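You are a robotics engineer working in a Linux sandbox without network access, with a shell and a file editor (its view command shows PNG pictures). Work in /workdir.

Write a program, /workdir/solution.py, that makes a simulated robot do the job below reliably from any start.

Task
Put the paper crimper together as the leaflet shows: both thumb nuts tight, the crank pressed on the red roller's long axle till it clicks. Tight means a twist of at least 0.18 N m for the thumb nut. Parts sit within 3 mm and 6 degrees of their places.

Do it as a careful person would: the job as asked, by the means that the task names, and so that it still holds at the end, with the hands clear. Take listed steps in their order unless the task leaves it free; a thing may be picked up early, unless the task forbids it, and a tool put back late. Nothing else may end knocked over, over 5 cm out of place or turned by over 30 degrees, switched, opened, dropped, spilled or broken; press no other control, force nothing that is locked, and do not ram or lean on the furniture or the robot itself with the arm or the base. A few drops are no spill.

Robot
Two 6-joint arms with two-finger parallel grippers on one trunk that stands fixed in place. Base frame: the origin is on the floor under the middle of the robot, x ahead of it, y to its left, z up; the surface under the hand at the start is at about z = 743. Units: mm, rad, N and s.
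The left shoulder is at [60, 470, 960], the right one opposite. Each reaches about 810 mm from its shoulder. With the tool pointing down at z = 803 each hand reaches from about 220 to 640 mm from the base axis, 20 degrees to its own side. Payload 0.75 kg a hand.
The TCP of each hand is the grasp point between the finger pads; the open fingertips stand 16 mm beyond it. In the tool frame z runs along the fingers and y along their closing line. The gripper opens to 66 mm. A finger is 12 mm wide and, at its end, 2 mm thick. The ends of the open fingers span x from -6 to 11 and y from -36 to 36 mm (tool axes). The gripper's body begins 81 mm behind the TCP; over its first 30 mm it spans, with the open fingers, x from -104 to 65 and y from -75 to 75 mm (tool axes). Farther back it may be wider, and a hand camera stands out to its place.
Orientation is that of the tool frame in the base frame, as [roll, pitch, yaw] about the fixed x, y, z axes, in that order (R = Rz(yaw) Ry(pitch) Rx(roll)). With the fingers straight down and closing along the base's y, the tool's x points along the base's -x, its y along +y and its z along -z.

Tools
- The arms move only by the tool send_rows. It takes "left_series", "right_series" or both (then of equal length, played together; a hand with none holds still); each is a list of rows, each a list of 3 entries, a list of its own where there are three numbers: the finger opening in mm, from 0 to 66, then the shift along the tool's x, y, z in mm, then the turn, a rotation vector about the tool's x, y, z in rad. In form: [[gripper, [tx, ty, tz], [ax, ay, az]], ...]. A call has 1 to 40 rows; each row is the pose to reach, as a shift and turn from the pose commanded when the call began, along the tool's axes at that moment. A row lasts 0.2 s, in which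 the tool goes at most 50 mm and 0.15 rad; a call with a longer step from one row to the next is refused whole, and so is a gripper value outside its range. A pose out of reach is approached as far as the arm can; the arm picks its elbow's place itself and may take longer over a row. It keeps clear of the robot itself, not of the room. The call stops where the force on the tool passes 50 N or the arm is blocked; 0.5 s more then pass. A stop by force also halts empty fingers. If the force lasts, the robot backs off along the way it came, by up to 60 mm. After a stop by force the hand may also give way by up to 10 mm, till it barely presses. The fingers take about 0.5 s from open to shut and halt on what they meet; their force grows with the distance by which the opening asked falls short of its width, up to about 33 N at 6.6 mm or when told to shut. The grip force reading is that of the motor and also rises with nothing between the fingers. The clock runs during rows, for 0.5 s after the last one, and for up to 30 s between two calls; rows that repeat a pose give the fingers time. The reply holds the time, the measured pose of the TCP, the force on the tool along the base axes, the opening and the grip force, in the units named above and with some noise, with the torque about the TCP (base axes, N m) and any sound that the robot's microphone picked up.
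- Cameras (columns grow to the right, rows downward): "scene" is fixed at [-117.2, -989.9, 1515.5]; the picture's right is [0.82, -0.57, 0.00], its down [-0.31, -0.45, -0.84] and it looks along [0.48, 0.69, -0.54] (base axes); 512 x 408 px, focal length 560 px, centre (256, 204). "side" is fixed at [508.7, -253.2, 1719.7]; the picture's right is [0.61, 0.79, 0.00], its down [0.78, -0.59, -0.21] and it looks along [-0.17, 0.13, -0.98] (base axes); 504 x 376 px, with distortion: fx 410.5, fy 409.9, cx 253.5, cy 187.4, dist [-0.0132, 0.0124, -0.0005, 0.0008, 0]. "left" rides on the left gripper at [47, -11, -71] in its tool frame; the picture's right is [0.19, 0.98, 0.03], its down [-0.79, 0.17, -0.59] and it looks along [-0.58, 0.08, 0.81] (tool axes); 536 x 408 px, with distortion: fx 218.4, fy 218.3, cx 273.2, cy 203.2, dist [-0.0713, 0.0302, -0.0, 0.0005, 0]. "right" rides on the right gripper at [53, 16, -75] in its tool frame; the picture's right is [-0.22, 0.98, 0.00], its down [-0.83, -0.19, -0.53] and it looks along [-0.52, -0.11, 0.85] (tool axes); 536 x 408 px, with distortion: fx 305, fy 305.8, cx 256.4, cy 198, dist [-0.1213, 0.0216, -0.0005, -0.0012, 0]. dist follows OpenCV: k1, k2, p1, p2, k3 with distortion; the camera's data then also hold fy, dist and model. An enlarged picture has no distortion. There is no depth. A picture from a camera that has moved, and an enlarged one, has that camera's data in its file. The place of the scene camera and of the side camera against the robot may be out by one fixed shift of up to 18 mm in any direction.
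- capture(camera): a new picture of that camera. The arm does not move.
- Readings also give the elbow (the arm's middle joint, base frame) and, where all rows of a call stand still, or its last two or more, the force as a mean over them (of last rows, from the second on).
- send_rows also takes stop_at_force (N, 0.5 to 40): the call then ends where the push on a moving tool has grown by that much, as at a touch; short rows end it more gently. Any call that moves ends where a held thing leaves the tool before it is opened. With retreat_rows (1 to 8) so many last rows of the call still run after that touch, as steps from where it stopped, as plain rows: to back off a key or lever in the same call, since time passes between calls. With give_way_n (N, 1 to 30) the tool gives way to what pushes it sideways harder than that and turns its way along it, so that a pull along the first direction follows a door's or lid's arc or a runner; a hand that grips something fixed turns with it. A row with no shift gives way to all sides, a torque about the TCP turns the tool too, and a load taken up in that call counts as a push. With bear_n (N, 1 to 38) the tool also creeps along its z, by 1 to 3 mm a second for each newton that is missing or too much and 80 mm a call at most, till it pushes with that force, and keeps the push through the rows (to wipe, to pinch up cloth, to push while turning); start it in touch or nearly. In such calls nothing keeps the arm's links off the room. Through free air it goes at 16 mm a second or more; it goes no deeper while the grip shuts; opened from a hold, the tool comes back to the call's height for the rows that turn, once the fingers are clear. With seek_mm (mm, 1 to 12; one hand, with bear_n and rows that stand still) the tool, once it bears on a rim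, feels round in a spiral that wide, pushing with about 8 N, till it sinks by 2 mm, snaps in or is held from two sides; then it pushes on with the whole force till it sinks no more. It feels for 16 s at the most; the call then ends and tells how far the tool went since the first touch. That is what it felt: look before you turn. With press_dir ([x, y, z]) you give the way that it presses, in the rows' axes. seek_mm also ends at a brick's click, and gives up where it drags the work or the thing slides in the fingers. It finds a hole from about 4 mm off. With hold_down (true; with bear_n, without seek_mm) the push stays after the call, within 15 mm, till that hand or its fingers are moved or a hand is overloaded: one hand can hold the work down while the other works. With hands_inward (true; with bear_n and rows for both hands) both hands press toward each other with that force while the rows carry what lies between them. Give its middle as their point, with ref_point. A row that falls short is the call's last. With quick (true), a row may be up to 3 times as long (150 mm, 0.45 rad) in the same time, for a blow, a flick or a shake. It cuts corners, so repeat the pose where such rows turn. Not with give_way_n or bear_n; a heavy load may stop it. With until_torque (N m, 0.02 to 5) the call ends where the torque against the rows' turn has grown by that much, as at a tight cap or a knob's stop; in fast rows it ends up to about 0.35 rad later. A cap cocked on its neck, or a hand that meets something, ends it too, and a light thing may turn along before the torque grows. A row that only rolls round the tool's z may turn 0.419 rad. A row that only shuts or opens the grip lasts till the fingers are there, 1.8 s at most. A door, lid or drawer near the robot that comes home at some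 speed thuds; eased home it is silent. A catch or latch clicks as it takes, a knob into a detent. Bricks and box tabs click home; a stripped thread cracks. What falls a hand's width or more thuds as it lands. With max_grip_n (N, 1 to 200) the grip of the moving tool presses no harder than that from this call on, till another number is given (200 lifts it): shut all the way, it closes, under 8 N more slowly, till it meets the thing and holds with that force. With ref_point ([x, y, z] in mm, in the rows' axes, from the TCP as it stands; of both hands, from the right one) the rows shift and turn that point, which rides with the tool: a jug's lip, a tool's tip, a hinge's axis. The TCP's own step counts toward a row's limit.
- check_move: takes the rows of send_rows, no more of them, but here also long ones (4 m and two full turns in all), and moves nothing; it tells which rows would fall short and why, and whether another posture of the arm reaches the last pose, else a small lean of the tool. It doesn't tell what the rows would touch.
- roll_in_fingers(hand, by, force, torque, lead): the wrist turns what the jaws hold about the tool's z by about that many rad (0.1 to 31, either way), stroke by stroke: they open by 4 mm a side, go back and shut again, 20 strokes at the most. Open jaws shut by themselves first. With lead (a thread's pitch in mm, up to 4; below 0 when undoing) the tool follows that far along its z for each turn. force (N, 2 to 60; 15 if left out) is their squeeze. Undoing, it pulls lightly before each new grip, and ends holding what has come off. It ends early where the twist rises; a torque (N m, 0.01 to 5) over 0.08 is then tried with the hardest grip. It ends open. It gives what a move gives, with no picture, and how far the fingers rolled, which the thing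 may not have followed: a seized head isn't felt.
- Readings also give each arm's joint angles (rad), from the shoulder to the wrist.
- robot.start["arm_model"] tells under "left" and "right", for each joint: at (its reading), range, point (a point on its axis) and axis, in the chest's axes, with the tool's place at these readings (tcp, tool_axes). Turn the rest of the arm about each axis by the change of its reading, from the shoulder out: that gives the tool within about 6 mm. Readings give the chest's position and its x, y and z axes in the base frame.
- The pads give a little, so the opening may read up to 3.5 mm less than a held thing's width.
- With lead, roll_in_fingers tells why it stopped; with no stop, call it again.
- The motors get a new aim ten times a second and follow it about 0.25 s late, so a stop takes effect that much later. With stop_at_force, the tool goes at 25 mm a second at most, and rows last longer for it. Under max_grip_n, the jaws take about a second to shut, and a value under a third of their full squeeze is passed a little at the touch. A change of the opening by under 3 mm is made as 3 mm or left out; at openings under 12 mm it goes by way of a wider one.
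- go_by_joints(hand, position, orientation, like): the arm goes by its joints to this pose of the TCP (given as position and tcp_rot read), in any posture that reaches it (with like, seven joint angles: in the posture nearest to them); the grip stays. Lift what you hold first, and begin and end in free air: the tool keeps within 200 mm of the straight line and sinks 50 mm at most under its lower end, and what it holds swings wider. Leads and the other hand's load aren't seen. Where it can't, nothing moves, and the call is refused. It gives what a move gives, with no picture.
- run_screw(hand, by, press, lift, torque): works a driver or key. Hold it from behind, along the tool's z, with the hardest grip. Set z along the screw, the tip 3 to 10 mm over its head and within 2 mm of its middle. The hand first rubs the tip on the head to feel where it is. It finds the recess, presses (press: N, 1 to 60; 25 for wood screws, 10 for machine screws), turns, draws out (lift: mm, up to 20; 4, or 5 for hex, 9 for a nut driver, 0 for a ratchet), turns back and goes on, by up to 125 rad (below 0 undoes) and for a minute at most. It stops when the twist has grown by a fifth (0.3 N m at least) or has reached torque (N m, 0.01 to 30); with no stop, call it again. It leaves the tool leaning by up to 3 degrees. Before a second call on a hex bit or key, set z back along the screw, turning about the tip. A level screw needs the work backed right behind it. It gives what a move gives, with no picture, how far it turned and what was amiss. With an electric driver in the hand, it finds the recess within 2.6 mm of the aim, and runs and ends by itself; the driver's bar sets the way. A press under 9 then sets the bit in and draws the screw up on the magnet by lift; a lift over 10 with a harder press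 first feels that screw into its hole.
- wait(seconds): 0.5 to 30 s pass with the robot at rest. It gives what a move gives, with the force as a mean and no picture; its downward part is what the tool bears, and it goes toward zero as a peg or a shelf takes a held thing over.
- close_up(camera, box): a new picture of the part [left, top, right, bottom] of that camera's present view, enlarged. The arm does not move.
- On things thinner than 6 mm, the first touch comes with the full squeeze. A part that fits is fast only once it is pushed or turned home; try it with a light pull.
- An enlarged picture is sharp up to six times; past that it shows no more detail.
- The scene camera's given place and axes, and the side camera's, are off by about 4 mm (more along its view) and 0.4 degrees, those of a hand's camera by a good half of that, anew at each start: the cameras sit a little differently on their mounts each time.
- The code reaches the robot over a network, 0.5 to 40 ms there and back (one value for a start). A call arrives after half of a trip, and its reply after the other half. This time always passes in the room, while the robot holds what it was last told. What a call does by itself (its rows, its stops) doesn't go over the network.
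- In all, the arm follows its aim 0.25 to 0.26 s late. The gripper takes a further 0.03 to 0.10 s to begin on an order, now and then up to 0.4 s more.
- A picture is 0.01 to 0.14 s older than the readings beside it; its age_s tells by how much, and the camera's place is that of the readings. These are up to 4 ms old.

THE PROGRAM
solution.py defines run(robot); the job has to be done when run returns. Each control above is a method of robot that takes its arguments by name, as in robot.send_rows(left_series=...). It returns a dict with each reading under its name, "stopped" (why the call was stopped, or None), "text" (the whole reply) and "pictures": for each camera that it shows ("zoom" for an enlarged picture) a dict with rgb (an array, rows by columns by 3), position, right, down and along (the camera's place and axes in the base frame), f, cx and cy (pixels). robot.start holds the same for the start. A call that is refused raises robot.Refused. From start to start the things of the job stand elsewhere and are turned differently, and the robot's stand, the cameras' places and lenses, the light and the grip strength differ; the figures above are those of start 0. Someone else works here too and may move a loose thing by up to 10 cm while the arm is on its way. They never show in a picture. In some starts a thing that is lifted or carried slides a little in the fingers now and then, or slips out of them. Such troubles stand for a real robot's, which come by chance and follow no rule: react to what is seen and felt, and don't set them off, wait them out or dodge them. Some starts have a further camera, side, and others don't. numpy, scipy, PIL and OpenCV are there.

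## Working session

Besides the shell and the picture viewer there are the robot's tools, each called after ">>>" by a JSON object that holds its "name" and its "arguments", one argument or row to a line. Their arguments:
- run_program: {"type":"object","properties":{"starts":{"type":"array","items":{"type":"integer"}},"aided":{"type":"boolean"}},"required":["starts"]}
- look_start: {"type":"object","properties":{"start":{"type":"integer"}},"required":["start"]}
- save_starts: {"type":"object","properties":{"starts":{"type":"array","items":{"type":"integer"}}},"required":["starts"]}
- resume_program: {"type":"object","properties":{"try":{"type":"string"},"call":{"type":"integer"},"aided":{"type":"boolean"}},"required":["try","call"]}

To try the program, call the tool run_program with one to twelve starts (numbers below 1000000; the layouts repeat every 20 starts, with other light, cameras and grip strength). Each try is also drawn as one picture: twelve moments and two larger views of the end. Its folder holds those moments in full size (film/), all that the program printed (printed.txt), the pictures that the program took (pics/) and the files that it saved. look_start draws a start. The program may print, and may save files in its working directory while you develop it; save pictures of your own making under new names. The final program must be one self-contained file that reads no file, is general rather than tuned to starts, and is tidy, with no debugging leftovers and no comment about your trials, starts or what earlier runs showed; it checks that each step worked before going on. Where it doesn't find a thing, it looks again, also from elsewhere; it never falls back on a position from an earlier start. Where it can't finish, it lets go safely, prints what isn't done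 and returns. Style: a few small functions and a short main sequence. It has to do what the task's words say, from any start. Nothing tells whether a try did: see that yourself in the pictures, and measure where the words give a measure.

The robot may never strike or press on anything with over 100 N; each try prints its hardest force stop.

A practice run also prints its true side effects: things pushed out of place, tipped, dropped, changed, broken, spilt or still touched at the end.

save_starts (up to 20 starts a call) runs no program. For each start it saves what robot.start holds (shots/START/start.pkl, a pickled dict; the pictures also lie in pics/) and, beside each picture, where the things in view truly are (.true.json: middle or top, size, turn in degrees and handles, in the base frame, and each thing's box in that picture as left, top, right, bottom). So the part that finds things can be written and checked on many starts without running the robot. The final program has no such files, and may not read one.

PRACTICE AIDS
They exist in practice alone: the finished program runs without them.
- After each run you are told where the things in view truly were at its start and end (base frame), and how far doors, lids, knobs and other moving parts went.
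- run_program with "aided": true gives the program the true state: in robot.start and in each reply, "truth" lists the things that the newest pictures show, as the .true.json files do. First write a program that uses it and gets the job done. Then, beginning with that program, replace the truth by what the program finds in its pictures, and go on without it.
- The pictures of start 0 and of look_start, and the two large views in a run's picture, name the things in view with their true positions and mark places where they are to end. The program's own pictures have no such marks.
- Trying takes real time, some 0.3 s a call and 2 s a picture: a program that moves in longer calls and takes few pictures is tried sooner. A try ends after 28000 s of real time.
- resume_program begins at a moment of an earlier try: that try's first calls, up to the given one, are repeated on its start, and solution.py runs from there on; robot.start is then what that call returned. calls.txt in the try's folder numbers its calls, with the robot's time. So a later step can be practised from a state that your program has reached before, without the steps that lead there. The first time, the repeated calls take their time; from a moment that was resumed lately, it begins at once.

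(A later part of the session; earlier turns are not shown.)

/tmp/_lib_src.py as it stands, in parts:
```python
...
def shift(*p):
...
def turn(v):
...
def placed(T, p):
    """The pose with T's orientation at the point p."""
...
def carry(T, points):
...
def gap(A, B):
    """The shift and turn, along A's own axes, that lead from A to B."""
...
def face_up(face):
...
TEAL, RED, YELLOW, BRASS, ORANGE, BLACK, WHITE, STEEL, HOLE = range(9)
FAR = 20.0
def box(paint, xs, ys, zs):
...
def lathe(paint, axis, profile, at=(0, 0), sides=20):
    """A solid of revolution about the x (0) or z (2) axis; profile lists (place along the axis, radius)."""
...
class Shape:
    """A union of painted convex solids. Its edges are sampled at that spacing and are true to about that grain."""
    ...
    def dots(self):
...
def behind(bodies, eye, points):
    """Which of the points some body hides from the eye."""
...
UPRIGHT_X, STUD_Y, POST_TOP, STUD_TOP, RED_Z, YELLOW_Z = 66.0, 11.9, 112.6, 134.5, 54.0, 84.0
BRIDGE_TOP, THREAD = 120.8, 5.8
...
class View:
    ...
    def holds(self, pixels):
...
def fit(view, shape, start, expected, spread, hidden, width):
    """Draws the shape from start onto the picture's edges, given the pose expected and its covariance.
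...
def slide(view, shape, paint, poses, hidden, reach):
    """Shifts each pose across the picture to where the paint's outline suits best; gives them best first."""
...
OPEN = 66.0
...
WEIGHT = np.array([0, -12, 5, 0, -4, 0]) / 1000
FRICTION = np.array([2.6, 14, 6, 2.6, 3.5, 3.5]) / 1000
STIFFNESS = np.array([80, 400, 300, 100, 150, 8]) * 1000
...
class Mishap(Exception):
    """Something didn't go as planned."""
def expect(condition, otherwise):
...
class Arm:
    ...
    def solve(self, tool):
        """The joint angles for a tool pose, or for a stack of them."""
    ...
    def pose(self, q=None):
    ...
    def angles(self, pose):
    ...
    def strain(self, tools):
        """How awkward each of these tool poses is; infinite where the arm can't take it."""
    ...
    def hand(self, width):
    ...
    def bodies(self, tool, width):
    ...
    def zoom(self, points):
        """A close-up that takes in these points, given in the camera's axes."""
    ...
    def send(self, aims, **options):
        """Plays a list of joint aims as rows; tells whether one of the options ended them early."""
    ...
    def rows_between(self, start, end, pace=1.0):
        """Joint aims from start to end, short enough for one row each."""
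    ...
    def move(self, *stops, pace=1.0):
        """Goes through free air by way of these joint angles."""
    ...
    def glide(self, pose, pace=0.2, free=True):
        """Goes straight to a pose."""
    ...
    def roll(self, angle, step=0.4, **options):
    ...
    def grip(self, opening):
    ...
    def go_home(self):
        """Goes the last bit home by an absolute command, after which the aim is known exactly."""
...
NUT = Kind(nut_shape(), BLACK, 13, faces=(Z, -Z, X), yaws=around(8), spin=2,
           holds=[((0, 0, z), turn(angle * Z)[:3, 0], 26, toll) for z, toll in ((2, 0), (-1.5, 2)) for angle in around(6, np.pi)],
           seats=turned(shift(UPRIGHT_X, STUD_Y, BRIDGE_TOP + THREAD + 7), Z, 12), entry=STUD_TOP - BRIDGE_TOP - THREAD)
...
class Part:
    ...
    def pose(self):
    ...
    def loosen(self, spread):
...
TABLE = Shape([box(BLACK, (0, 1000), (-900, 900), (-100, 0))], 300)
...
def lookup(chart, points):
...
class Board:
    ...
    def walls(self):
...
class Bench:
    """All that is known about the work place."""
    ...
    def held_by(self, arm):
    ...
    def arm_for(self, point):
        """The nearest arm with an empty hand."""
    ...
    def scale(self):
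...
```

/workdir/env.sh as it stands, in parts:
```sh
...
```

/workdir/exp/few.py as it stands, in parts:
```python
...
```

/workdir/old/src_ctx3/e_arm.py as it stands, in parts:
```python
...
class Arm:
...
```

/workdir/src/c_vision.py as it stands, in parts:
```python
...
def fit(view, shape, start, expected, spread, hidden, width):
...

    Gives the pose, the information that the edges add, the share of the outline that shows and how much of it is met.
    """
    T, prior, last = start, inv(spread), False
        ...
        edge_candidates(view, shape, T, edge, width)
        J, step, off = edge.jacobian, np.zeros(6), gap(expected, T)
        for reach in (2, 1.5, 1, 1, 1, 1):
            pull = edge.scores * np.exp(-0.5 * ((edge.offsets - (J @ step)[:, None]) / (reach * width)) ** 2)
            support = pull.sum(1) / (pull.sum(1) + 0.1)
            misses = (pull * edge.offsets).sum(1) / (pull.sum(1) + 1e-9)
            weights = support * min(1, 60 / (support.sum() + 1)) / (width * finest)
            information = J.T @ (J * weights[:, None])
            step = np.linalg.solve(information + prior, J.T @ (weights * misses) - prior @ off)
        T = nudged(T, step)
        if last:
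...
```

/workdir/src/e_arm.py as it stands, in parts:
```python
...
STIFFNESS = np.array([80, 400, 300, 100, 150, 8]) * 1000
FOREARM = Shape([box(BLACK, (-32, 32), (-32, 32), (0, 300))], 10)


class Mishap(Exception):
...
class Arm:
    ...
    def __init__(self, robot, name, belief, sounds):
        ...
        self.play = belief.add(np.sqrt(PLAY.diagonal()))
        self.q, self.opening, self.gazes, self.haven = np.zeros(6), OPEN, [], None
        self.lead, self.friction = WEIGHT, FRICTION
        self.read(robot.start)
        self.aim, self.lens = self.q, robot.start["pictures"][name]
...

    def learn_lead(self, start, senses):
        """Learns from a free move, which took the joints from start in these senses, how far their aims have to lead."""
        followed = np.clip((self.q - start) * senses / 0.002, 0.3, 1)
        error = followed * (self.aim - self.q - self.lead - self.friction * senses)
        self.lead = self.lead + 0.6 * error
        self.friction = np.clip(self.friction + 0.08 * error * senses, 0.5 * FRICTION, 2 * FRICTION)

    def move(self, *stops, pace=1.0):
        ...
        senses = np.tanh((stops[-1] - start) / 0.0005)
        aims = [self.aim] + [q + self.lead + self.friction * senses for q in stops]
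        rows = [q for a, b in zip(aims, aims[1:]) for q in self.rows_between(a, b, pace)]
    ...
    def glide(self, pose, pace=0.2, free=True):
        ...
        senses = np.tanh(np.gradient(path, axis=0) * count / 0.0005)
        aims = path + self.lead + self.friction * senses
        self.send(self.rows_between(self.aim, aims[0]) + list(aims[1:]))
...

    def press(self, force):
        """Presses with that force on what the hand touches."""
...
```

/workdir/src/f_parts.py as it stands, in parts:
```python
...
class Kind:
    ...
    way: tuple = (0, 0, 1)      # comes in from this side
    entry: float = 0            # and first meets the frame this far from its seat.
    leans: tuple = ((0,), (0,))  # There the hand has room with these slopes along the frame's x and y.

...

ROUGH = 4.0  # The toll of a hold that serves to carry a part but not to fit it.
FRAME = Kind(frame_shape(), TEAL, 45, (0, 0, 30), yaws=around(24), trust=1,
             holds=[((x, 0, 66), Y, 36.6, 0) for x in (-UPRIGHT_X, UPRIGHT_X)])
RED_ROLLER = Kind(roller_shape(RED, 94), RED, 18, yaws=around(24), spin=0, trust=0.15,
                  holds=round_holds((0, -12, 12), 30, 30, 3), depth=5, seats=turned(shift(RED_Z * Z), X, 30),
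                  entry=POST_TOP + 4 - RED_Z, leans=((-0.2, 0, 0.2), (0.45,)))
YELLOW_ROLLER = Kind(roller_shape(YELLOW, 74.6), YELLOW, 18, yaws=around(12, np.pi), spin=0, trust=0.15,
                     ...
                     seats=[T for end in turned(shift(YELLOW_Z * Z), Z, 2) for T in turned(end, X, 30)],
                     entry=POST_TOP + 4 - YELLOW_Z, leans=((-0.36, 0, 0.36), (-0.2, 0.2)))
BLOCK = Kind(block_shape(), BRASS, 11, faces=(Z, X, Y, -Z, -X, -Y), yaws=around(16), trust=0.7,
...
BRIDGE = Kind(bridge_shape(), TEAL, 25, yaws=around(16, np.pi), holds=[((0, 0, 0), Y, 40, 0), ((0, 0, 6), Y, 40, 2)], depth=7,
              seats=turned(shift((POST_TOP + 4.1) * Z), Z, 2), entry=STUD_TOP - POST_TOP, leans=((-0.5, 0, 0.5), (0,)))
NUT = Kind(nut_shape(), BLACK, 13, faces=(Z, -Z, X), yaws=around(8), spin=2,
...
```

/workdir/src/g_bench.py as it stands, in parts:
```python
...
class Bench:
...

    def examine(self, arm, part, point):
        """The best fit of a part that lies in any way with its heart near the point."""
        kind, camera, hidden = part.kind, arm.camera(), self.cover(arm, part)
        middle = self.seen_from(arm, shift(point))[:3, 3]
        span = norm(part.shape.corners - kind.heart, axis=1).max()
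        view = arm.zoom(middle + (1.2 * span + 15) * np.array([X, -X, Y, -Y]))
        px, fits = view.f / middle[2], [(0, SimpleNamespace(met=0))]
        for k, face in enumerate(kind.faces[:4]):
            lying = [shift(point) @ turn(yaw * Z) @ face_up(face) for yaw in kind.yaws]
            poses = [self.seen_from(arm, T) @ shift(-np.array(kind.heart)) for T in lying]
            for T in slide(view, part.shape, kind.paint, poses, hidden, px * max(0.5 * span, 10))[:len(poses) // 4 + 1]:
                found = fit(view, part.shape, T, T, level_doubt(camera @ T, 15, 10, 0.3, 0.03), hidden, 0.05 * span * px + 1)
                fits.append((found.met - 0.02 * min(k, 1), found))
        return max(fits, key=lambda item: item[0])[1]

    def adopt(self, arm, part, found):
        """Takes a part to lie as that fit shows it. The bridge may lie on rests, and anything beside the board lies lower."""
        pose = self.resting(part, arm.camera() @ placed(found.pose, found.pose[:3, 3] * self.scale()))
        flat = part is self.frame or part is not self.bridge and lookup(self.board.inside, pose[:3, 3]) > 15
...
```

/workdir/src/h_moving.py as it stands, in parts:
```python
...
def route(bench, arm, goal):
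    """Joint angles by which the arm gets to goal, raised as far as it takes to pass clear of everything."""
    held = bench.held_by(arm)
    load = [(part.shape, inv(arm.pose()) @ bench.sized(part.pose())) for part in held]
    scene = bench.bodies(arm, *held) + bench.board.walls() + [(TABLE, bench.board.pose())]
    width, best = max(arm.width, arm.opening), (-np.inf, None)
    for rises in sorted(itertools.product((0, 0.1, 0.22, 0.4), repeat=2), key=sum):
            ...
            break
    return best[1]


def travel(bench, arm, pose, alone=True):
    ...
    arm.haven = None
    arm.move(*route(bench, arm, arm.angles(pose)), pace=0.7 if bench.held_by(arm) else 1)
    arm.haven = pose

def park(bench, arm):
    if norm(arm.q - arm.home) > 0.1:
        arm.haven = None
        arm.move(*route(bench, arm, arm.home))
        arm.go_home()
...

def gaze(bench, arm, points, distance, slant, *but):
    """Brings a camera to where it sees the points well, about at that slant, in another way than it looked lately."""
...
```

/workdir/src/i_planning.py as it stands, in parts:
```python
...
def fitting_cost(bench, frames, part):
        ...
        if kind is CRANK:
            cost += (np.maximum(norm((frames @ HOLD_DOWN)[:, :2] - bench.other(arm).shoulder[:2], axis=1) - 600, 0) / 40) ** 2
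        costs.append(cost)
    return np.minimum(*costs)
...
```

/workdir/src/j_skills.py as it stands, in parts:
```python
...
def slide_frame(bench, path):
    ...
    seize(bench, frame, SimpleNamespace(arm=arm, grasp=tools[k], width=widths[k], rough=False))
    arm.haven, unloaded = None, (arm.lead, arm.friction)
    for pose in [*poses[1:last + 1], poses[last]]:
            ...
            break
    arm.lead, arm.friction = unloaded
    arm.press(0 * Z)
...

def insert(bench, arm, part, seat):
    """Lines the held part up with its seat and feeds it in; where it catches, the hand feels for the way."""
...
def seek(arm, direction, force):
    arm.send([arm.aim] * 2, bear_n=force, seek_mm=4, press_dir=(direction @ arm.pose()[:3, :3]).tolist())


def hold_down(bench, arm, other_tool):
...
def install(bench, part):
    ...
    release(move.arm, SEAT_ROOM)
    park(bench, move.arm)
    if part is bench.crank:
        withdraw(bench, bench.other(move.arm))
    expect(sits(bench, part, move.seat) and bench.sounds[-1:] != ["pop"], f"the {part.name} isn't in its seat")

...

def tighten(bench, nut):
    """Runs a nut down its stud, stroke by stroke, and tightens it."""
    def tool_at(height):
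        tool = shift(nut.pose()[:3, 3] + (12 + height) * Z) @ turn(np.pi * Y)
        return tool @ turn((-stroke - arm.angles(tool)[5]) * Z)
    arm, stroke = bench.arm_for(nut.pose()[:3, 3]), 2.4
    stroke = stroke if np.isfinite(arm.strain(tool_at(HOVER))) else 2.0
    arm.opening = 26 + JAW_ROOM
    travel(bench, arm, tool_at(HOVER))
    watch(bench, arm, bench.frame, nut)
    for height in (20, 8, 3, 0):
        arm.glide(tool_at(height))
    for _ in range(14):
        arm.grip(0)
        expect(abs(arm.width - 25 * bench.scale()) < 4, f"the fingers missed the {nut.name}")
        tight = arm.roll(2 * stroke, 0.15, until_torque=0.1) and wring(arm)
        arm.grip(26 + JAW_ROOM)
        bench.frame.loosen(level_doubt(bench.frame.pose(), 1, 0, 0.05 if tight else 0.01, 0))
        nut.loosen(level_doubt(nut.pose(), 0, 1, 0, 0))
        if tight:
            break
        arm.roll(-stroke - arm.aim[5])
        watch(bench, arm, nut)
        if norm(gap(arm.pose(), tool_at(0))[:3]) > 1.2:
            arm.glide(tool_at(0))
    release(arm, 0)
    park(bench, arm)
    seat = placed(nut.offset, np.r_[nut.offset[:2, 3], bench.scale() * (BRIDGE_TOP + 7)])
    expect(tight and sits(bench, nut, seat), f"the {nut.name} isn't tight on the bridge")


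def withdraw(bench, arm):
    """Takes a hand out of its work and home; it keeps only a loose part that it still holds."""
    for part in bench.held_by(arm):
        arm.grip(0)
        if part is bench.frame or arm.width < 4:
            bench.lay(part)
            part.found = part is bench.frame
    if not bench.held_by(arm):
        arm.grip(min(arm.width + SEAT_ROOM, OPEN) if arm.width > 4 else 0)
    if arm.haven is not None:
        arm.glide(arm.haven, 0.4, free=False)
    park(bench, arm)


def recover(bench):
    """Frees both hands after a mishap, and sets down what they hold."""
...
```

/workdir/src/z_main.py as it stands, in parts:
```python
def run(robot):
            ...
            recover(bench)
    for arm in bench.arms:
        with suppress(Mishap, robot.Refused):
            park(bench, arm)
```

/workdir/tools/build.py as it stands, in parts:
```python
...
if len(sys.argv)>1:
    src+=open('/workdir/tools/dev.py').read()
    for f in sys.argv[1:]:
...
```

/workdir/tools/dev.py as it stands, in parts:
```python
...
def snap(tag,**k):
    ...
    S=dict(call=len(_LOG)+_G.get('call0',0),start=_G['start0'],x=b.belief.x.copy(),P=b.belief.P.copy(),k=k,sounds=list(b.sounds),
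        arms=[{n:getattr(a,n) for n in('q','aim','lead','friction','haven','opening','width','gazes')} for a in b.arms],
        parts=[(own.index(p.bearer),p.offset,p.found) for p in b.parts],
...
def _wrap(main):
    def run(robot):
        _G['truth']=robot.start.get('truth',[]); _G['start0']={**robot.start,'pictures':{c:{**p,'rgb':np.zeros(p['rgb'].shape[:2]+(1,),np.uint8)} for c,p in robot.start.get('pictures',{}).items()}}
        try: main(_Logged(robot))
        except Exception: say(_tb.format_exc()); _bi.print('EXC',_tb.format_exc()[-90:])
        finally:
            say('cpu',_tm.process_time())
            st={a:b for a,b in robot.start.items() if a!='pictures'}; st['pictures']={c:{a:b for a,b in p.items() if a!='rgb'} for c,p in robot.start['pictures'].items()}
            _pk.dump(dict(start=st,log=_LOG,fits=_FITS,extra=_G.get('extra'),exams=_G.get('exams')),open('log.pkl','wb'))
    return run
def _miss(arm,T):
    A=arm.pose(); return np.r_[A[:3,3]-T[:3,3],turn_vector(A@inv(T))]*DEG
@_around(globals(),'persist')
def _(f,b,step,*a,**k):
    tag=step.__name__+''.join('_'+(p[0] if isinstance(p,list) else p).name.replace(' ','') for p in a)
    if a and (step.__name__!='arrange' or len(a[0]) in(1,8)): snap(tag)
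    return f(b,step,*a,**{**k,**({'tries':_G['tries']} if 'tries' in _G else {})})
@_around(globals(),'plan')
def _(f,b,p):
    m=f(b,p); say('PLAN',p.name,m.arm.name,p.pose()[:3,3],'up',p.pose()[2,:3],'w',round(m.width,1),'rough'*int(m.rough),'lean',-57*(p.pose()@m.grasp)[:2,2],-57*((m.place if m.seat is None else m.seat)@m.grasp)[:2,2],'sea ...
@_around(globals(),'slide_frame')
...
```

```bash
. /workdir/env.sh; tools/lg 19 100 134 170; python tools/show.py 19:100:149,150,153,154 c2
```

```text
[134] saw frame met 0.80 shown 0.90 chi 1 off [-2.5 -2.1 0.4 -0.4 0. -0.2]
[134] SITS red roller True let go at [-2.6 -1. -0.2 -0.3 0.3 0.4] seen [-2.5 -1.2 2.7 0. 0.5 -0.]
[134] SNAP install_yellowroller 134
[138] saw yellow roller met 0.71 shown 1.00 chi 11 off [-0.5 3.2 1.4 0.1 -0.4 0.3]
[138] PLAN yellow roller left [473.4 79.6 768.9] up [-0. -0. 1.] w 28.9 lean [-13.9 13.8] [19.5 11.1] seat [341. -105.]
[140] saw yellow roller met 0.80 shown 0.63 chi 5 off [2.8 0.3 1. 0. -0.3 0.]
[141] glide [-1. 1. 2.8 0.2 -0.3 0.2] [-4. 5. 2.]
[142] saw yellow roller met 0.79 shown 0.63 chi 3 off [2.2 0.2 0.9 0. 0. -0.]
[143] glide [0.4 0.3 1.7 -0.2 -0.1 -0.2] [-6. 5. 1.]
[144] glide [0.8 -0. -0.2 -0.2 0.1 -0.2] [-5. 5. 2.]
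[145] glide [0.8 -0.2 -0.1 -0.1 -0. -0.1] [-5. 5. 2.]
[146] grip 28.1
[147] glide [-1.6 2.9 -9.8 0.8 0.5 0.3] [0. 1. -7.]
[149] saw yellow roller met 0.73 shown 0.54 chi 2 off [-0.5 0.1 -0.9 -0.2 0.2 0.]
[150] saw frame met 0.85 shown 0.13 chi 3 off [1.4 1.3 0.1 0.1 0.3 0.4]
[151] glide [1.3 -0.6 2.9 -0.2 -0.2 -0.1] [1. -0. 1.]
[152] glide [0.5 0.6 1. -0.2 0. 0.2] [-0. -1. 2.]
[153] saw frame met 0.88 shown 0.11 chi 0 off [-0.1 0.1 -0.3 0.2 0.1 0.]
[154] saw yellow roller met 0.73 shown 0.54 chi 0 off [-0.4 -0. -0.1 -1.8 0. -0.1]
[155] glide [0.7 0.5 0.6 -0.2 -0.1 0.] [0. -1. 2.]
[156] glide [1.4 -1.7 2.7 -0.3 -0. 0.] [-2. 4. 0.]
[157] glide [-0.3 0. 2.6 0.2 0.2 0.] [-4. 7. 0.]
[158] glide [0.1 -2.1 5.3 -0.5 -0.1 0.1] [2. -1. 8.]
[159] glide [-0. -2.4 8.8 -0.8 -0.1 0.2] [1. -3. 11.]
[160] TEXT the left tool went since the first touch: [-0.1, 0.8, -5.6]|stopped in row 2 (left hand): it sank and bears again, or is held from two sides*
[161] glide [-0.7 -1.6 9.5 -0.6 0.1 0.5] [-7. 11. -2.]
[162] TEXT the left tool went since the first touch: [0.7, -0.7, -6.2]|stopped in row 2 (left hand): it sank and bears again, or is held from two sides*
[163] glide [2.1 -2.3 13.7 -0.8 -0.4 0.3] [-1. 2. 0.]
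[164] TEXT the left tool went since the first touch: [0.3, -0.5, -8.1]|stopped in row 2 (left hand): it sank and bears again, or is held from two sides*
[165] glide [2.2 -2.9 8.5 -0.7 -0.8 -0.6] [8. -16. 3.]
[165] PRINT Trouble: the yellow roller doesn't go in
[166] grip 28.1
[167] glide [-0.5 0.3 6.4 -0.6 -0.3 0.] [1. -3. -6.]
```

View /workdir/view/a.png

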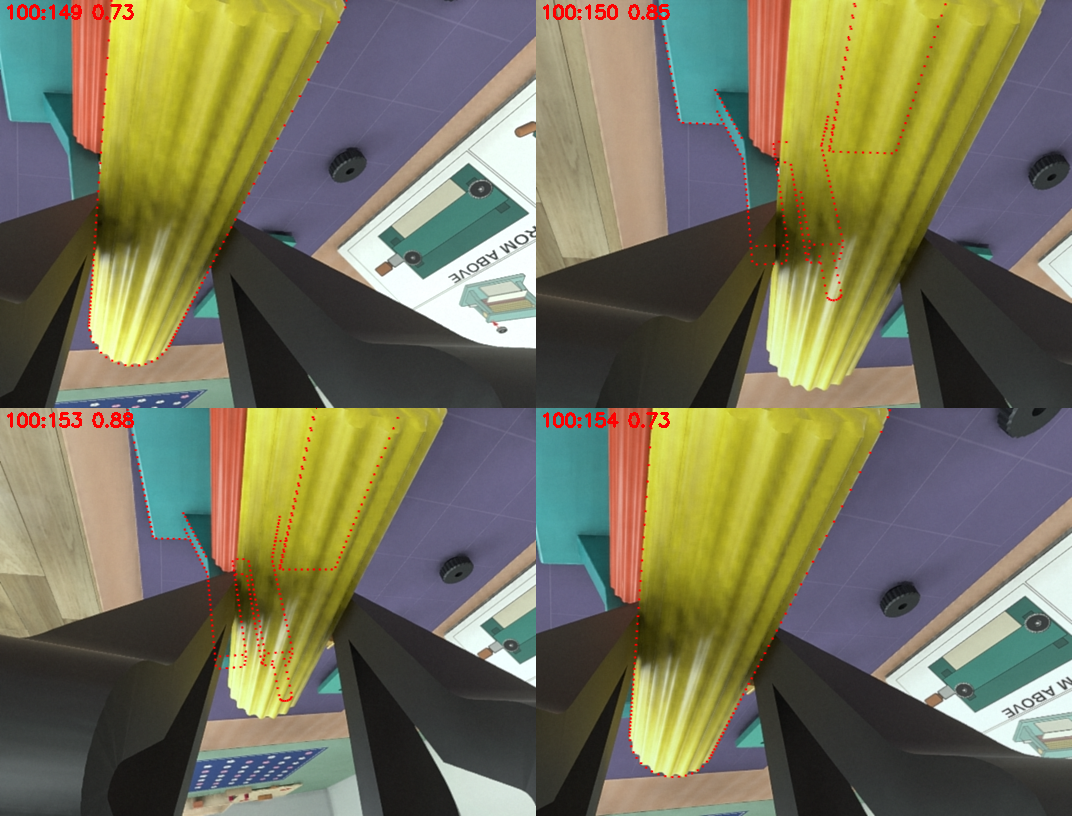

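```bash
. /workdir/env.sh; tools/lg 19 87 | grep -n "50 N\|force" | head; cat tools/mv.py; cat tools/lib.py
```

```text
330:[423] TEXT stopped in row 1 (left hand): the force on the tool passed its limit at 50 N (the readings are from after the stop)*
331:[423] PRINT Trouble: the left arm stopped: stopped in row 1 (left hand): the force on the tool passed its limit at 50 N (the readings are from after the stop); the comman
from lib import *
D=load(f'runs/{int(sys.argv[1]):03d}_start{sys.argv[2]}'); np.set_printoptions(precision=0)
for a,b in zip(sys.argv[3::2],sys.argv[4::2]):
  for k in range(int(a),int(b)+1):
    m=D['log'][k-1].get('move')
    if m: print(k,m['arm'][0],len(m['aims']),'daim',((m['aims'][-1]-m['a0'])*1e3).round().astype(int),'dq',((m['q']-m['q0'])*1e3).round().astype(int),'aim-q',((m['aims'][-1]-m['q'])*1e3).round().astype(int),'lead',(m['lead']*1e3).round().astype(int))
import glob
_src=''.join(open(f).read()+'\n\n' for f in sorted(glob.glob('/workdir/src/[a-y]_*.py')))
open('/tmp/_lib_src.py','w').write(_src)
exec(compile(_src,'/tmp/_lib_src.py','exec'))
import pickle,sys,time
from sheet import sheet
np.set_printoptions(precision=2,suppress=True,linewidth=200,legacy='1.25')
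def campose(p):
    T=np.eye(4); T[:3,:3]=np.array([p['right'],p['down'],p['along']]).T; return placed(turn(turn_vector(T)),np.array(p['position']))
def draw(view,items,z=1,crop=None):
    im=cv2.resize((view.rgb-15).astype(np.uint8)[...,::-1],None,fx=z,fy=z,interpolation=cv2.INTER_CUBIC).copy()
    for k,(M,T) in enumerate(items):
        for u in view.pixels(carry(T,M.outline(inv(T)[:3,3])[0])):
            if np.abs(u).max()<3000: cv2.circle(im,tuple((((u+.5)*z-.5)*16).astype(int)),int(9*z),[(0,0,255),(0,255,0),(255,255,0)][k%3],-1,cv2.LINE_AA,4)
    if crop:
        M,T=items[0]; u=view.pixels(carry(T,M.corners))*z; c=(u.min(0)+u.max(0))/2; h=int(min(np.ptp(u,axis=0).max()*1.15,900*z))
        im=cv2.resize(cv2.getRectSubPix(im,(h,h),tuple(c)),(crop,crop),interpolation=cv2.INTER_AREA)
    return im
def shots(word,pat='runs/005_*'):
    for d in sorted(glob.glob(pat)):
        D=pickle.load(open(d+'/log.pkl','rb')); n=int(d.split('start')[1])
        s=[t for t in D['start']['truth'] if 'board' in t['name']][0]['size'][0]/840
        last=D['start']
        for e in D['log']:
            if e['call']=='send_rows': last=e['reply']
            if e['call']=='close_up' and word in e['note']['name']:
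                yield dict(n=n,s=s,cam=e['args']['camera'],t=e['note'],pic=e['reply']['pictures']['zoom'],read=last,start=D['start'])
def load(d): 
    D=pickle.load(open(d+'/log.pkl','rb')); D['dir']=d
    files=sorted(f for f in glob.glob(d+'/pics/*.png') if '/000_' not in f); files.sort(key=lambda f:int(f.split('/')[-1].split('_')[0]))
    D['files']=dict(zip([k+1 for k,e in enumerate(D['log']) if e['reply']['pictures']][::-1],files[::-1]))
    return D
def picture(D,call):
    p=dict(list(D['log'][call-1]['reply']['pictures'].values())[0]); p['rgb']=cv2.imread(D['files'][call])[...,::-1]; return p
```

```bash
. /workdir/env.sh; tools/lg 19 87 410 423 | cut -c1-100; python tools/mv.py 19 87 417 423; python - <<'E'
from lib import *
D=load('runs/019_start87')
for k in range(416,424):
    e=D['log'][k-1]; r=e['reply']
    if e['call']=='send_rows': print(k,r['left_position'],r['left_force'],r['left_moment'],r['left_gripper_width'],r.get('heard'))
E
```

```text
[410] saw nut met 0.79 shown 1.00 chi 1 off [0.6 -0.2 -0.7 -0.2 -0.7 -0.4]
[411] glide [-1.7 0.1 -1.7 0.1 0.3 -0.] [0. -0. -2.]
[412] grip 22.7
[413] roll 2.39 0.05
[416] saw nut met 0.83 shown 1.00 chi 2 off [-1.8 0.7 -0.9 -0.5 -0.9 0.7]
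[417] glide [-0.2 1.7 -5.7 0.5 0.2 -0.3] [7. -11. 0.]
[418] grip 22.9
[419] TEXT stopped in row 6 (left hand): the torque grew by the amount asked*
[419] roll -1.89 -0.02
[421] roll -1.84 -0.01
[422] roll -1.78 0.05
[423] TEXT stopped in row 1 (left hand): the force on the tool passed its limit at 50 N (the reading
[423] PRINT Trouble: the left arm stopped: stopped in row 1 (left hand): the force on the tool passe
417 l 2 daim [ -1  -7  24  10 -11   1] dq [  0  -4  29   6 -16  -4] aim-q [  0 -30 -12   2   6  -4] lead [  0 -15 -10   0   2   3]
418 l 2 daim [0 0 0 0 0 0] dq [ 1  0  0 -1  1 -1] aim-q [ -1 -30 -12   2   5  -4] lead [  0 -18 -15  -1   6   0]
419 l 33 daim [   0    0    0    0    0 4800] dq [  2   1  -1   4   1 510] aim-q [  -3  -30  -12   -2    4 4286] lead [  0 -18 -15  -1   6   0]
420 l 1 daim [ 0  7  2 -1  5  0] dq [0 0 1 0 0 0] aim-q [ 0  7  1 -1  6  0] lead [  0 -18 -15  -1   6   0]
421 l 1 daim [ 0  0  0  0  0 60] dq [ 0  1 -2  0  2 46] aim-q [ 0  6  4 -1  4 14] lead [  0 -18 -15  -1   6   0]
422 l 1 daim [ 0  0  0  0  0 60] dq [ 0 -1  2  0 -2 59] aim-q [ 0  7  2 -2  6 15] lead [  0 -18 -15  -1   6   0]
423 l 1 daim [ 0  0  0  0  0 60] dq [ 1 -2  1  0  1 -2] aim-q [-1  9  1 -2  5 77] lead [  0 -18 -15  -1   6   0]
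417 [328.9, 18.8, 888.3] [7.4, -11.3, 0.3] [0.08, 0.13, 0.0] 39.7 None
418 [329.3, 19.2, 888.4] [0.3, -2.1, 0.6] [-0.12, 0.02, 0.01] 22.9 None
419 [330.8, 20.2, 888.3] [1.9, -2.1, 2.1] [-0.23, -0.03, -0.02] 22.9 None
420 [330.8, 20.3, 888.3] [3.2, -4.3, 6.1] [-0.1, -0.03, 0.04] 22.9 None
421 [330.9, 20.2, 888.3] [-1.2, 2.3, 1.6] [-0.28, -0.36, -0.01] 22.9 None
422 [330.9, 20.2, 888.3] [-0.9, 1.7, -0.1] [-0.29, -0.38, 0.05] 22.9 None
423 [331.2, 20.7, 888.9] [-2.1, 3.4, 1.7] [-0.38, -0.28, -0.02] 23.1 None
```

```bash
. /workdir/env.sh; sed -i 's/printf %03d \$1/printf %03d $((10#$1))/' tools/lg; cp -r src /tmp/src_ctx4; python - <<'E'
from ed import *
# edge bias
sub('''        J, step, off = edge.jacobian, np.zeros(6), gap(expected, T)
        for reach in (2, 1.5, 1, 1, 1, 1):
            pull = edge.scores * np.exp(-0.5 * ((edge.offsets - (J @ step)[:, None]) / (reach * width)) ** 2)
''','''        J, step, swell, off = edge.jacobian, np.zeros(6), 0, gap(expected, T)
        for reach in (2, 1.5, 1, 1, 1, 1):
            pull = edge.scores * np.exp(-0.5 * ((edge.offsets - (J @ step + swell)[:, None]) / (reach * width)) ** 2)
''')
sub('''            information = J.T @ (J * weights[:, None])
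            step = np.linalg.solve(information + prior, J.T @ (weights * misses) - prior @ off)
''','''            shares = weights / (weights.sum() + finest ** -2)
            weighted = (J - shares @ J).T * weights
            information = weighted @ J
            step = np.linalg.solve(information + prior, weighted @ misses - prior @ off)
            swell = shares @ (misses - J @ step)
''')
sub('''    Gives the pose, the information that the edges add, the share of the outline that shows and how much of it is met.
''','''    Blur may swell the whole outline a little. Gives the pose, the information that the edges add, the share of the
    outline that shows and how much of that is met.
''')
# lead
sub("        self.lead, self.friction = WEIGHT, FRICTION\n","")
sub("self.q, self.opening, self.gazes, self.haven = np.zeros(6), OPEN, [], None","self.q, self.lead, self.opening, self.gazes, self.haven = np.zeros(6), WEIGHT, OPEN, [], None")
redef("    def learn_lead(",'''
    def learn_lead(self, start, senses):
        """Learns from a free move, which took the joints from start in these senses, how far their aims have to lead."""
        followed = np.clip((self.q - start) * senses / 0.002, 0.4, 1)
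        gain = np.interp(norm(self.q - start), (0, 0.1), (0.33, 0.6))
        self.lead = self.lead + gain * followed * (self.aim - self.q - self.lead - FRICTION * senses)
''')
sub("q + self.lead + self.friction * senses for","q + self.lead + FRICTION * senses for")
sub("path + self.lead + self.friction * senses","path + self.lead + FRICTION * senses")
redef("    def press(",'''
    def settle(self, pose, across, along, axis=Z):
        """Glides to a pose again and again, till the hand is that near it across and along the axis."""
        for _ in range(6):
            miss = (self.pose() - pose)[:3, 3]
            if abs(miss @ axis) < along and norm(np.cross(miss, axis)) < across:
                break
            self.glide(pose)

    def press(self, force):
        """Presses with that force on what the hand touches."""
        slopes = [(self.pose(self.q + 1e-4 * joint) - self.pose())[:3, 3] / 1e-4 for joint in np.eye(6)]
        torques = np.dot(slopes, force)
        aim = self.q + self.lead + torques / STIFFNESS + FRICTION * np.tanh(torques / 1000)
        self.send(self.rows_between(self.aim, aim, 0.2))
''')
sub("arm.haven, unloaded = None, (arm.lead, arm.friction)","arm.haven, unloaded = None, arm.lead")
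sub("arm.lead, arm.friction = unloaded","arm.lead = unloaded")
# examine
redef("    def examine(",'''
    def examine(self, arm, part, point):
        """The best fit of a part that lies in any way with its heart near the point."""
        kind, camera, hidden = part.kind, arm.camera(), self.cover(arm, part)
        middle = self.seen_from(arm, shift(point))[:3, 3]
        span = norm(part.shape.corners - kind.heart, axis=1).max()
        view = arm.zoom(middle + (1.2 * span + 15) * np.array([X, -X, Y, -Y]))
        px, starts = view.f / middle[2], [self.seen_from(arm, part.pose())] if part.found else []
        for face, reach in itertools.product(kind.faces[:4], (max(0.5 * span, 10), 2.5)[:1 + part.found]):
            lying = [shift(point) @ turn(yaw * Z) @ face_up(face) for yaw in kind.yaws]
            poses = [self.seen_from(arm, T) @ shift(-np.array(kind.heart)) for T in lying]
            poses = poses[:1] if kind.spin is not None and face[kind.spin] else poses
            starts += slide(view, part.shape, kind.paint, poses, hidden, px * reach)[:len(poses) // 4 + 1]
        fits = [fit(view, part.shape, T, T, level_doubt(camera @ T, 15, 10, 0.3, 0.03), hidden, 0.05 * span * px + 1)
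                for T in starts]
        return max(fits, key=lambda found: found.met + 0.02 * ((camera @ found.pose)[2, 2] > 0.7),
                   default=SimpleNamespace(met=0))
''')
# gaze with a busy other arm
redef("def gaze(",'''
def gaze(bench, arm, points, distance, slant, *but, busy=()):
    """Brings a camera to where it sees the points well, about at that slant, in another way than it looked lately.

    The other arm is parked, unless busy lists tool poses at which it is to work meanwhile.
    """
    other, offsets = bench.other(arm), points - points.mean(0)
    sights, tools = viewpoints(arm, points.mean(0), distance)
    things = bench.bodies(*bench.arms, *but) + [(other.hand(other.width), tool) for tool in busy[:1]]
    costs = 5 * np.array([behind(things, eye, points).mean() for eye in sights[:, :3, 3]])
    costs += 4 * (np.arccos(-sights[:, 2, 2]) - slant) ** 2 + norm(sights[:, :3, 3] - points.mean(0), axis=1) / 120
    costs += 1.5 * ((sights[:, :3, 2] @ offsets.T) ** 2).sum(1) / (offsets ** 2).sum()
    costs = costs[:, None] + 0.4 * arm.strain(tools)
    for earlier in arm.gazes[-4:]:
        near = np.exp(-(norm(tools[..., :3, 3] - earlier[:3, 3], axis=-1) / (0.5 * distance)) ** 2)
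        costs += near * (1.2 + 0.8 * tools[..., :3, 0] @ earlier[:3, 0]) * (0.3 if busy else 1)
    floor = bench.board.pose() @ shift((15 if bench.frame.found else 150) * Z)
    scene = bench.bodies(*bench.arms) + bench.board.walls() + [(TABLE, floor)]
    scene += [body for tool in busy for body in [(ELBOW_ROOM, tool), *other.bodies(tool, OPEN)]]

    def suits(tool):
        return room(arm, tool, OPEN, scene) >= FAR and (not busy or route(bench, arm, arm.angles(tool))[0] > 17)
    arm.opening = OPEN
    arm.gazes.append(cheapest(tools, costs, suits, "place to look from"))
    travel(bench, arm, arm.gazes[-1], alone=not busy)
''')
sub('''    """Joint angles by which the arm gets to goal, raised as far as it takes to pass clear of everything."""''','''    """The least room on the way to goal, and the joint angles to go by: raised as far as it takes to pass clear."""''')
sub("    return best[1]\n","    return best\n")
sub("arm.move(*route(bench, arm, arm.angles(pose)), pace","arm.move(*route(bench, arm, arm.angles(pose))[1], pace")
sub("arm.move(*route(bench, arm, arm.home))","arm.move(*route(bench, arm, arm.home)[1])")
sub("FOREARM = Shape([box(BLACK, (-32, 32), (-32, 32), (0, 300))], 10)\n","FOREARM = Shape([box(BLACK, (-32, 32), (-32, 32), (0, 300))], 10)\nELBOW_ROOM = Shape([lathe(BLACK, 2, ((-280, 90), (-190, 125), (-60, 125), (10, 60)), sides=10)], 15)\n")
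sub("    scene = bench.bodies(arm, *held) + bench.board.walls() + [(TABLE, bench.board.pose())]\n","    scene = bench.bodies(arm, *held) + bench.board.walls() + [(TABLE, bench.board.pose())]\n")
redef("def insert(",'''
def stand_by(bench, arm, part, goal, tools):
    """Brings the free hand's camera to watch the held part go in; gives the arm that has the best view."""
    with suppress(Mishap):
        gaze(bench, bench.other(arm), carry(bench.sized(goal), part.shape.dots[::8]), 210, 1.0, part, busy=tools)
        return bench.other(arm)
    return arm


def insert(bench, arm, part, seat):
    """Lines the held part up with its seat and feeds it in. Where a small part catches, the hand feels for the way;
    a long one would only tip in the fingers, so it is drawn back and lined up anew."""
    frame, way, entry, grasp = bench.frame, np.array(part.kind.way), bench.scale() * part.kind.entry, part.offset
    last = entry - 3 if part is bench.crank else -2.5

    def tool_at(height):
        return tool_for(arm, part, frame.pose() @ shift(height * way) @ seat)

    def short():
        return max(way @ ((inv(frame.pose()) @ part.pose() - seat) @ (x, 0, 0, 1))[:3] for x in part.kind.ends)

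    def look_again(*parts):
        part.loosen(axial_doubt(grasp[1, :3], 0.3, 1, 0.05, 0.005)[np.ix_(*[(0, 1, 2, 3, 4, 5)] * 2)])
        frame.loosen(level_doubt(frame.pose(), 0.7, 0, 0.01, 0))
        for thing in parts:
            bench.track(eye, thing)
        expect(norm(gap(arm.pose() @ grasp, part.pose())[3:]) < 0.35, f"the {part.name} has tipped in the fingers")

    def feed(height):
        while height > last:
            height = max(min(height, short()) - (4.5 if height > entry - 8 else 10), last)
            arm.glide(tool_at(height), 0.1, free=height > entry + 2)
            if part is not bench.crank and (entry - 16 < height < entry - 4 or height == last):
                look_again(frame, part)
            if short() > height + 7:
                return False
        return True
    travel(bench, arm, tool_at(entry + HOVER))
    watch(bench, arm, part, frame)
    eye = stand_by(bench, arm, part, frame.pose() @ shift(entry * way) @ seat, [tool_at(entry + h) for h in (0, -entry, HOVER)])
    watch(bench, eye, frame)
    for height in (entry + 26, entry + 14):
        arm.glide(tool_at(height), 0.15)
    bench.track(eye, part)
    if part is bench.crank:
        park(bench, bench.other(arm))
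        hold_down(bench, bench.other(arm), tool_at(-10))
    watch(bench, arm, frame, part)
    for attempt in range(5):
        if attempt and len(part.kind.ends) == 1:
            seek(arm, -frame.pose()[:3, :3] @ way, 8)
        else:
            arm.glide(tool_at(entry + 9), 0.15, free=not attempt)
            if attempt:
                look_again(frame, part)
            arm.settle(tool_at(entry + 5), 1.0, 3.0, frame.pose()[:3, :3] @ way)
        if feed(short()) or part is bench.crank:
            return
    raise Mishap(f"the {part.name} doesn't go in")
''')
sub("part.loosen(axial_doubt(grasp[1, :3], 0.3, 1, 0.05, 0.005)[np.ix_(*[(0, 1, 2, 3, 4, 5)] * 2)])","part.loosen(axial_doubt(grasp[1, :3], 1, 0.1, 0.05, 0.005))")
sub('''press_dir=(direction @ arm.pose()[:3, :3]).tolist())
''','''press_dir=(direction @ arm.pose()[:3, :3]).tolist())
    arm.aim = arm.q
''')
sub('''    entry: float = 0            # and first meets the frame this far from its seat.
''','''    entry: float = 0            # and first meets the frame this far from its seat,
    ends: tuple = (0,)          # at these places along its x.
''')
sub("entry=POST_TOP + 4 - RED_Z, ","entry=POST_TOP + 4 - RED_Z, ends=BOTH_ENDS, ")
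sub("entry=POST_TOP + 4 - YELLOW_Z, ","entry=POST_TOP + 4 - YELLOW_Z, ends=BOTH_ENDS, ")
sub("entry=STUD_TOP - POST_TOP, ","entry=STUD_TOP - POST_TOP, ends=BOTH_ENDS, ")
sub("ROUGH = 4.0 ","BOTH_ENDS = (-UPRIGHT_X, UPRIGHT_X)\nROUGH = 4.0 ")
sub("for x in (-UPRIGHT_X, UPRIGHT_X)])","for x in BOTH_ENDS])")
E
grep -n "def axial_doubt" -A4 src/d_filter.py; grep -n "pass_to(arm" src/*.py
```

```text
56:def axial_doubt(axis, across, along, spin, tilt):
57-    """A pose's covariance that sets one of its directions apart."""
58-    own = np.outer(axis, axis)
59-    return np.kron(np.diag([across, tilt]) ** 2, np.eye(3) - own) + np.kron(np.diag([along, spin]) ** 2, own)
60-
src/j_skills.py:45:    part.pass_to(arm, axial_doubt(move.grasp[:3, 1], 0.7, 3, 0.015, 0.08))
```

```bash
. /workdir/env.sh; python - <<'E'
from ed import *
redef("def park(",'''
def park(bench, *arms):
    """Takes arms home, the one with the clearer way first."""
    away = [arm for arm in arms if norm(arm.q - arm.home) > 0.1]
    for arm in sorted(away, key=lambda arm: len(away) > 1 and -route(bench, arm, arm.home)[0]):
        arm.haven = None
        arm.move(*route(bench, arm, arm.home)[1])
        arm.go_home()
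''')
sub('''    for arm in bench.arms:
        park(bench, arm)
    calibrated''','''    park(bench, *bench.arms)
    calibrated''')
sub('''    park(bench, move.arm)
    if part is bench.crank:
        withdraw(bench, bench.other(move.arm))
''','''    if part is bench.crank:
        withdraw(bench, bench.other(move.arm))
    park(bench, *bench.arms)
''')
redef("def withdraw(",'''
def withdraw(bench, arm):
    """Takes a hand out of its work; it keeps only a loose part that it still holds."""
    for part in bench.held_by(arm):
        arm.grip(0)
        if part is bench.frame or arm.width < 4:
            bench.lay(part)
            part.found = part is bench.frame
    if not bench.held_by(arm):
        arm.grip(min(arm.width + SEAT_ROOM, OPEN) if arm.width > 4 else 0)
    if arm.haven is not None:
        arm.glide(arm.haven, 0.4, free=False)
''')
redef("def recover(",'''
def put_aside(bench, arm, part):
    """Sets a held part down where that is easiest. One that has tipped in the fingers tips back on the board."""
    places, scene = free_places(bench, part), bench.bodies(part, *bench.arms) + bench.board.walls()
    tips = np.linspace(-1.2, 1.2, 13)
    grips = np.array([tool_for(arm, part, np.eye(4)) @ shift(10 * Z) @ turn(tip * Y) @ shift(-10 * Z) for tip in tips])
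    tools = places[:, None] @ grips
    costs = effort(arm, tools, HOVER * Z) + np.minimum(footing(bench, part, places, grips, [arm.width] * len(tips)), 20)
    tool = cheapest(tools, costs + 10 * abs(tips), lambda tool: room(arm, tool, OPEN, scene) > 3, "place to set it down")
    set_down(bench, arm, part, tool @ inv(arm.pose()) @ part.pose())


def recover(bench):
    """Frees both hands after a mishap, and sets down what they hold."""
    for arm in sorted(bench.arms, key=lambda arm: not bench.held_by(arm)):
        withdraw(bench, arm)
    park(bench, *bench.arms)
    locate(bench, bench.frame)
    for arm in bench.arms:
        for part in bench.held_by(arm):
            put_aside(bench, arm, part)
''')
redef("def tighten(",'''
def tighten(bench, nut):
    """Runs a nut down its stud, stroke by stroke, till two grips in a row find it tight."""
    def tool_at(height):
        tool = shift(nut.pose()[:3, 3] + (13 + height) * Z) @ turn(np.pi * Y)
        return tool @ turn((-stroke - arm.angles(tool)[5]) * Z)
    arm, stroke, tight = bench.arm_for(nut.pose()[:3, 3]), 2.4, 0
    stroke = stroke if np.isfinite(arm.strain(tool_at(HOVER))) else 2.0
    arm.opening = 26 + JAW_ROOM
    travel(bench, arm, tool_at(HOVER))
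    watch(bench, arm, bench.frame, nut)
    for height in (20, 8, 3):
        arm.glide(tool_at(height))
    for _ in range(16):
        arm.settle(tool_at(0), 1.3, 1.8)
        arm.grip(0)
        expect(abs(arm.width - 25 * bench.scale()) < 4, f"the fingers missed the {nut.name}")
        tight = tight + 1 if (tight or arm.roll(2 * stroke, 0.15, until_torque=0.1)) and wring(arm) else 0
        arm.grip(26 + JAW_ROOM)
        bench.frame.loosen(level_doubt(bench.frame.pose(), 1, 0, 0.05 if tight else 0.01, 0))
        nut.loosen(level_doubt(nut.pose(), 0, 1, 0, 0))
        if tight == 2:
            break
        arm.roll(-stroke - arm.aim[5])
        watch(bench, arm, nut)
    release(arm, 0)
    park(bench, arm)
    seat = placed(nut.offset, np.r_[nut.offset[:2, 3], bench.scale() * (BRIDGE_TOP + 7)])
    expect(tight and sits(bench, nut, seat), f"the {nut.name} isn't tight on the bridge")
''')
sub('''            cost += (np.maximum(norm((frames @ HOLD_DOWN)[:, :2] - bench.other(arm).shoulder[:2], axis=1) - 600, 0) / 40) ** 2
''','''            stretch = norm((frames @ HOLD_DOWN)[:, :2] - bench.other(arm).shoulder[:2], axis=1) - 600
            overhang = -lookup(bench.board.inside, (frames @ (140, 0, 0, 1))[:, :3])
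            cost += (np.maximum(stretch, 0) / 40) ** 2 + (np.maximum(overhang, 0) / 25) ** 2
''')
open('/workdir/src/z_main.py','w').write('''def run(robot):
    bench = Bench(robot)
    to_do = [bench.red, bench.yellow, *bench.blocks, bench.bridge, *bench.nuts, bench.crank]
    try:
        persist(bench, survey, tries=2)
        while to_do:
            persist(bench, arrange, to_do)
            persist(bench, install, to_do[0])
            if to_do[0].kind is NUT:
                for nut in [nut for nut in bench.nuts[::-1] if nut.bearer is bench.frame]:
                    persist(bench, tighten, nut)
            to_do.pop(0)
    except Mishap:
        print("Not fitted: " + ", ".join(part.name for part in to_do))
        with suppress(Mishap, robot.Refused):
            recover(bench)
    with suppress(Mishap, robot.Refused):
        park(bench, *bench.arms)
''')
sub("'friction',","",'/workdir/tools/dev.py')
E
python tools/build.py exp/few.py
```

```text
1724 lines
```

>>> {"name": "run_program", "arguments": {
  "starts": [120,122,123,126],
  "aided": true
}}

```text
start 120: the program ran to its end; ended at 1293 s after 807 calls; force stops 0; side effects: none; picture: runs/020_start120/film.png
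truly, at the start (base frame, mm): crimper frame middle [386.0, -377.0, 817.0], turned 109.0 degrees; red fluted roller middle [386.0, 82.0, 767.0], turned 1.0 degrees; yellow fluted roller middle [473.0, 81.0, 766.0], turned 46.0 degrees; bearing block middle [556.0, -370.0, 764.0], turned -26.0 degrees; bearing block middle [438.0, -292.0, 764.0], turned -23.0 degrees; top bridge middle [503.0, -364.0, 764.0], turned 80.0 degrees; thumb nut middle [517.0, -86.0, 759.0], turned -68.0 degrees; thumb nut middle [536.0, -208.0, 759.0], turned 166.0 degrees; hand crank middle [559.0, 76.0, 761.0], turned 37.0 degrees; purple project board middle [446.0, -148.0, 751.0], turned -97.0 degrees
truly, at the end (base frame, mm): crimper frame middle [326.0, -103.0, 817.0], turned 90.0 degrees; red fluted roller middle [326.0, -94.0, 804.0], turned 0.0 degrees; yellow fluted roller middle [325.0, -103.0, 833.0], turned 0.0 degrees; bearing block middle [326.0, -40.0, 848.0], turned -90.0 degrees; bearing block middle [326.0, -167.0, 848.0], turned -90.0 degrees; top bridge middle [326.0, -103.0, 865.0], turned 90.0 degrees; thumb nut middle [314.0, -40.0, 876.0], turned -61.0 degrees; thumb nut middle [337.0, -167.0, 876.0], turned -136.0 degrees; hand crank middle [310.0, -5.0, 803.0], turned 180.0 degrees
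Trouble: the right arm stopped: stopped in row 1 (right hand): the held thing left the tool; the commanded pose is now the measured one

start 122: the program ran to its end; ended at 1078 s after 707 calls; force stops 0; side effects: none; picture: runs/020_start122/film.png
truly, at the start (base frame, mm): crimper frame middle [368.0, -196.0, 812.0], turned 56.0 degrees; red fluted roller middle [379.0, 205.0, 761.0], turned -3.0 degrees; yellow fluted roller middle [467.0, 199.0, 761.0], turned 33.0 degrees; bearing block middle [541.0, -27.0, 758.0], turned -132.0 degrees; bearing block middle [237.0, -268.0, 758.0], turned 114.0 degrees; top bridge middle [471.0, -264.0, 758.0], turned 91.0 degrees; thumb nut middle [300.0, 47.0, 753.0], turned -45.0 degrees; thumb nut middle [260.0, -153.0, 753.0], turned -111.0 degrees; hand crank middle [537.0, 182.0, 755.0], turned 141.0 degrees; purple project board middle [427.0, -32.0, 745.0], turned -100.0 degrees; crimper leaflet middle [743.0, -67.0, 870.0], turned -94.0 degrees
truly, at the end (base frame, mm): crimper frame middle [321.0, -67.0, 812.0], turned 108.0 degrees; red fluted roller middle [318.0, -58.0, 799.0], turned 17.0 degrees; yellow fluted roller middle [321.0, -67.0, 828.0], turned 18.0 degrees; bearing block middle [301.0, -5.0, 844.0], turned -72.0 degrees; bearing block middle [340.0, -128.0, 844.0], turned 108.0 degrees; top bridge middle [321.0, -66.0, 861.0], turned 108.0 degrees; thumb nut middle [351.0, -125.0, 871.0], turned -89.0 degrees; thumb nut middle [290.0, -9.0, 871.0], turned 59.0 degrees; hand crank middle [277.0, 24.0, 807.0], turned -163.0 degrees

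start 123: the program ran to its end; ended at 1201 s after 766 calls; force stops 0; side effects: none; picture: runs/020_start123/film.png
truly, at the start (base frame, mm): crimper frame middle [362.0, 81.0, 804.0], turned 104.0 degrees; red fluted roller middle [303.0, 250.0, 755.0], turned 21.0 degrees; yellow fluted roller middle [383.0, 280.0, 755.0], turned 14.0 degrees; bearing block middle [516.0, -163.0, 752.0], turned 123.0 degrees; bearing block middle [454.0, -239.0, 752.0], turned -59.0 degrees; top bridge middle [593.0, -142.0, 752.0], turned 91.0 degrees; thumb nut middle [369.0, -182.0, 747.0], turned 125.0 degrees; thumb nut middle [490.0, -243.0, 747.0], turned 105.0 degrees; hand crank middle [487.0, 311.0, 749.0], turned -148.0 degrees; purple project board middle [440.0, 62.0, 740.0], turned -75.0 degrees
truly, at the end (base frame, mm): crimper frame middle [341.0, -24.0, 804.0], turned 111.0 degrees; red fluted roller middle [338.0, -16.0, 791.0], turned -159.0 degrees; yellow fluted roller middle [341.0, -23.0, 819.0], turned 21.0 degrees; bearing block middle [319.0, 34.0, 835.0], turned 111.0 degrees; bearing block middle [364.0, -81.0, 835.0], turned -69.0 degrees; top bridge middle [342.0, -24.0, 851.0], turned 111.0 degrees; thumb nut middle [375.0, -78.0, 862.0], turned -146.0 degrees; thumb nut middle [328.0, 6.0, 862.0], turned -48.0 degrees; hand crank middle [487.0, 311.0, 749.0], turned -148.0 degrees
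Trouble: the second nut isn't in its seat
Trouble: not found: second nut
Trouble: the second nut isn't where it was
Not fitted: second nut, crank

start 126: the program ran to its end; ended at 609 s after 329 calls; force stops 0; side effects: none; picture: runs/020_start126/film.png
truly, at the start (base frame, mm): crimper frame middle [433.0, -115.0, 823.0], turned 126.0 degrees; red fluted roller middle [355.0, 117.0, 773.0], turned -3.0 degrees; yellow fluted roller middle [442.0, 113.0, 773.0], turned -10.0 degrees; bearing block middle [271.0, -367.0, 770.0], turned 85.0 degrees; bearing block middle [381.0, -338.0, 770.0], turned 148.0 degrees; top bridge middle [484.0, -325.0, 770.0], turned 96.0 degrees; thumb nut middle [240.0, -267.0, 765.0], turned -179.0 degrees; thumb nut middle [232.0, -343.0, 765.0], turned 53.0 degrees; hand crank middle [518.0, 84.0, 767.0], turned 90.0 degrees; purple project board middle [406.0, -114.0, 758.0], turned -99.0 degrees; crimper leaflet middle [737.0, -120.0, 882.0], turned -93.0 degrees
truly, at the end (base frame, mm): crimper frame middle [433.0, -115.0, 823.0], turned 126.0 degrees; red fluted roller middle [355.0, 117.0, 773.0], turned -3.0 degrees; yellow fluted roller middle [442.0, 113.0, 773.0], turned -10.0 degrees; bearing block middle [271.0, -367.0, 770.0], turned 85.0 degrees; bearing block middle [381.0, -338.0, 770.0], turned 148.0 degrees; top bridge middle [484.0, -325.0, 770.0], turned 96.0 degrees; thumb nut middle [240.0, -267.0, 765.0], turned -179.0 degrees; thumb nut middle [232.0, -343.0, 765.0], turned 53.0 degrees; hand crank middle [518.0, 84.0, 767.0], turned 90.0 degrees
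Trouble: not found: red roller
Trouble: not found: red roller
Trouble: not found: red roller
Not fitted: red roller, yellow roller, first block, second block, bridge, first nut, second nut, crank
```

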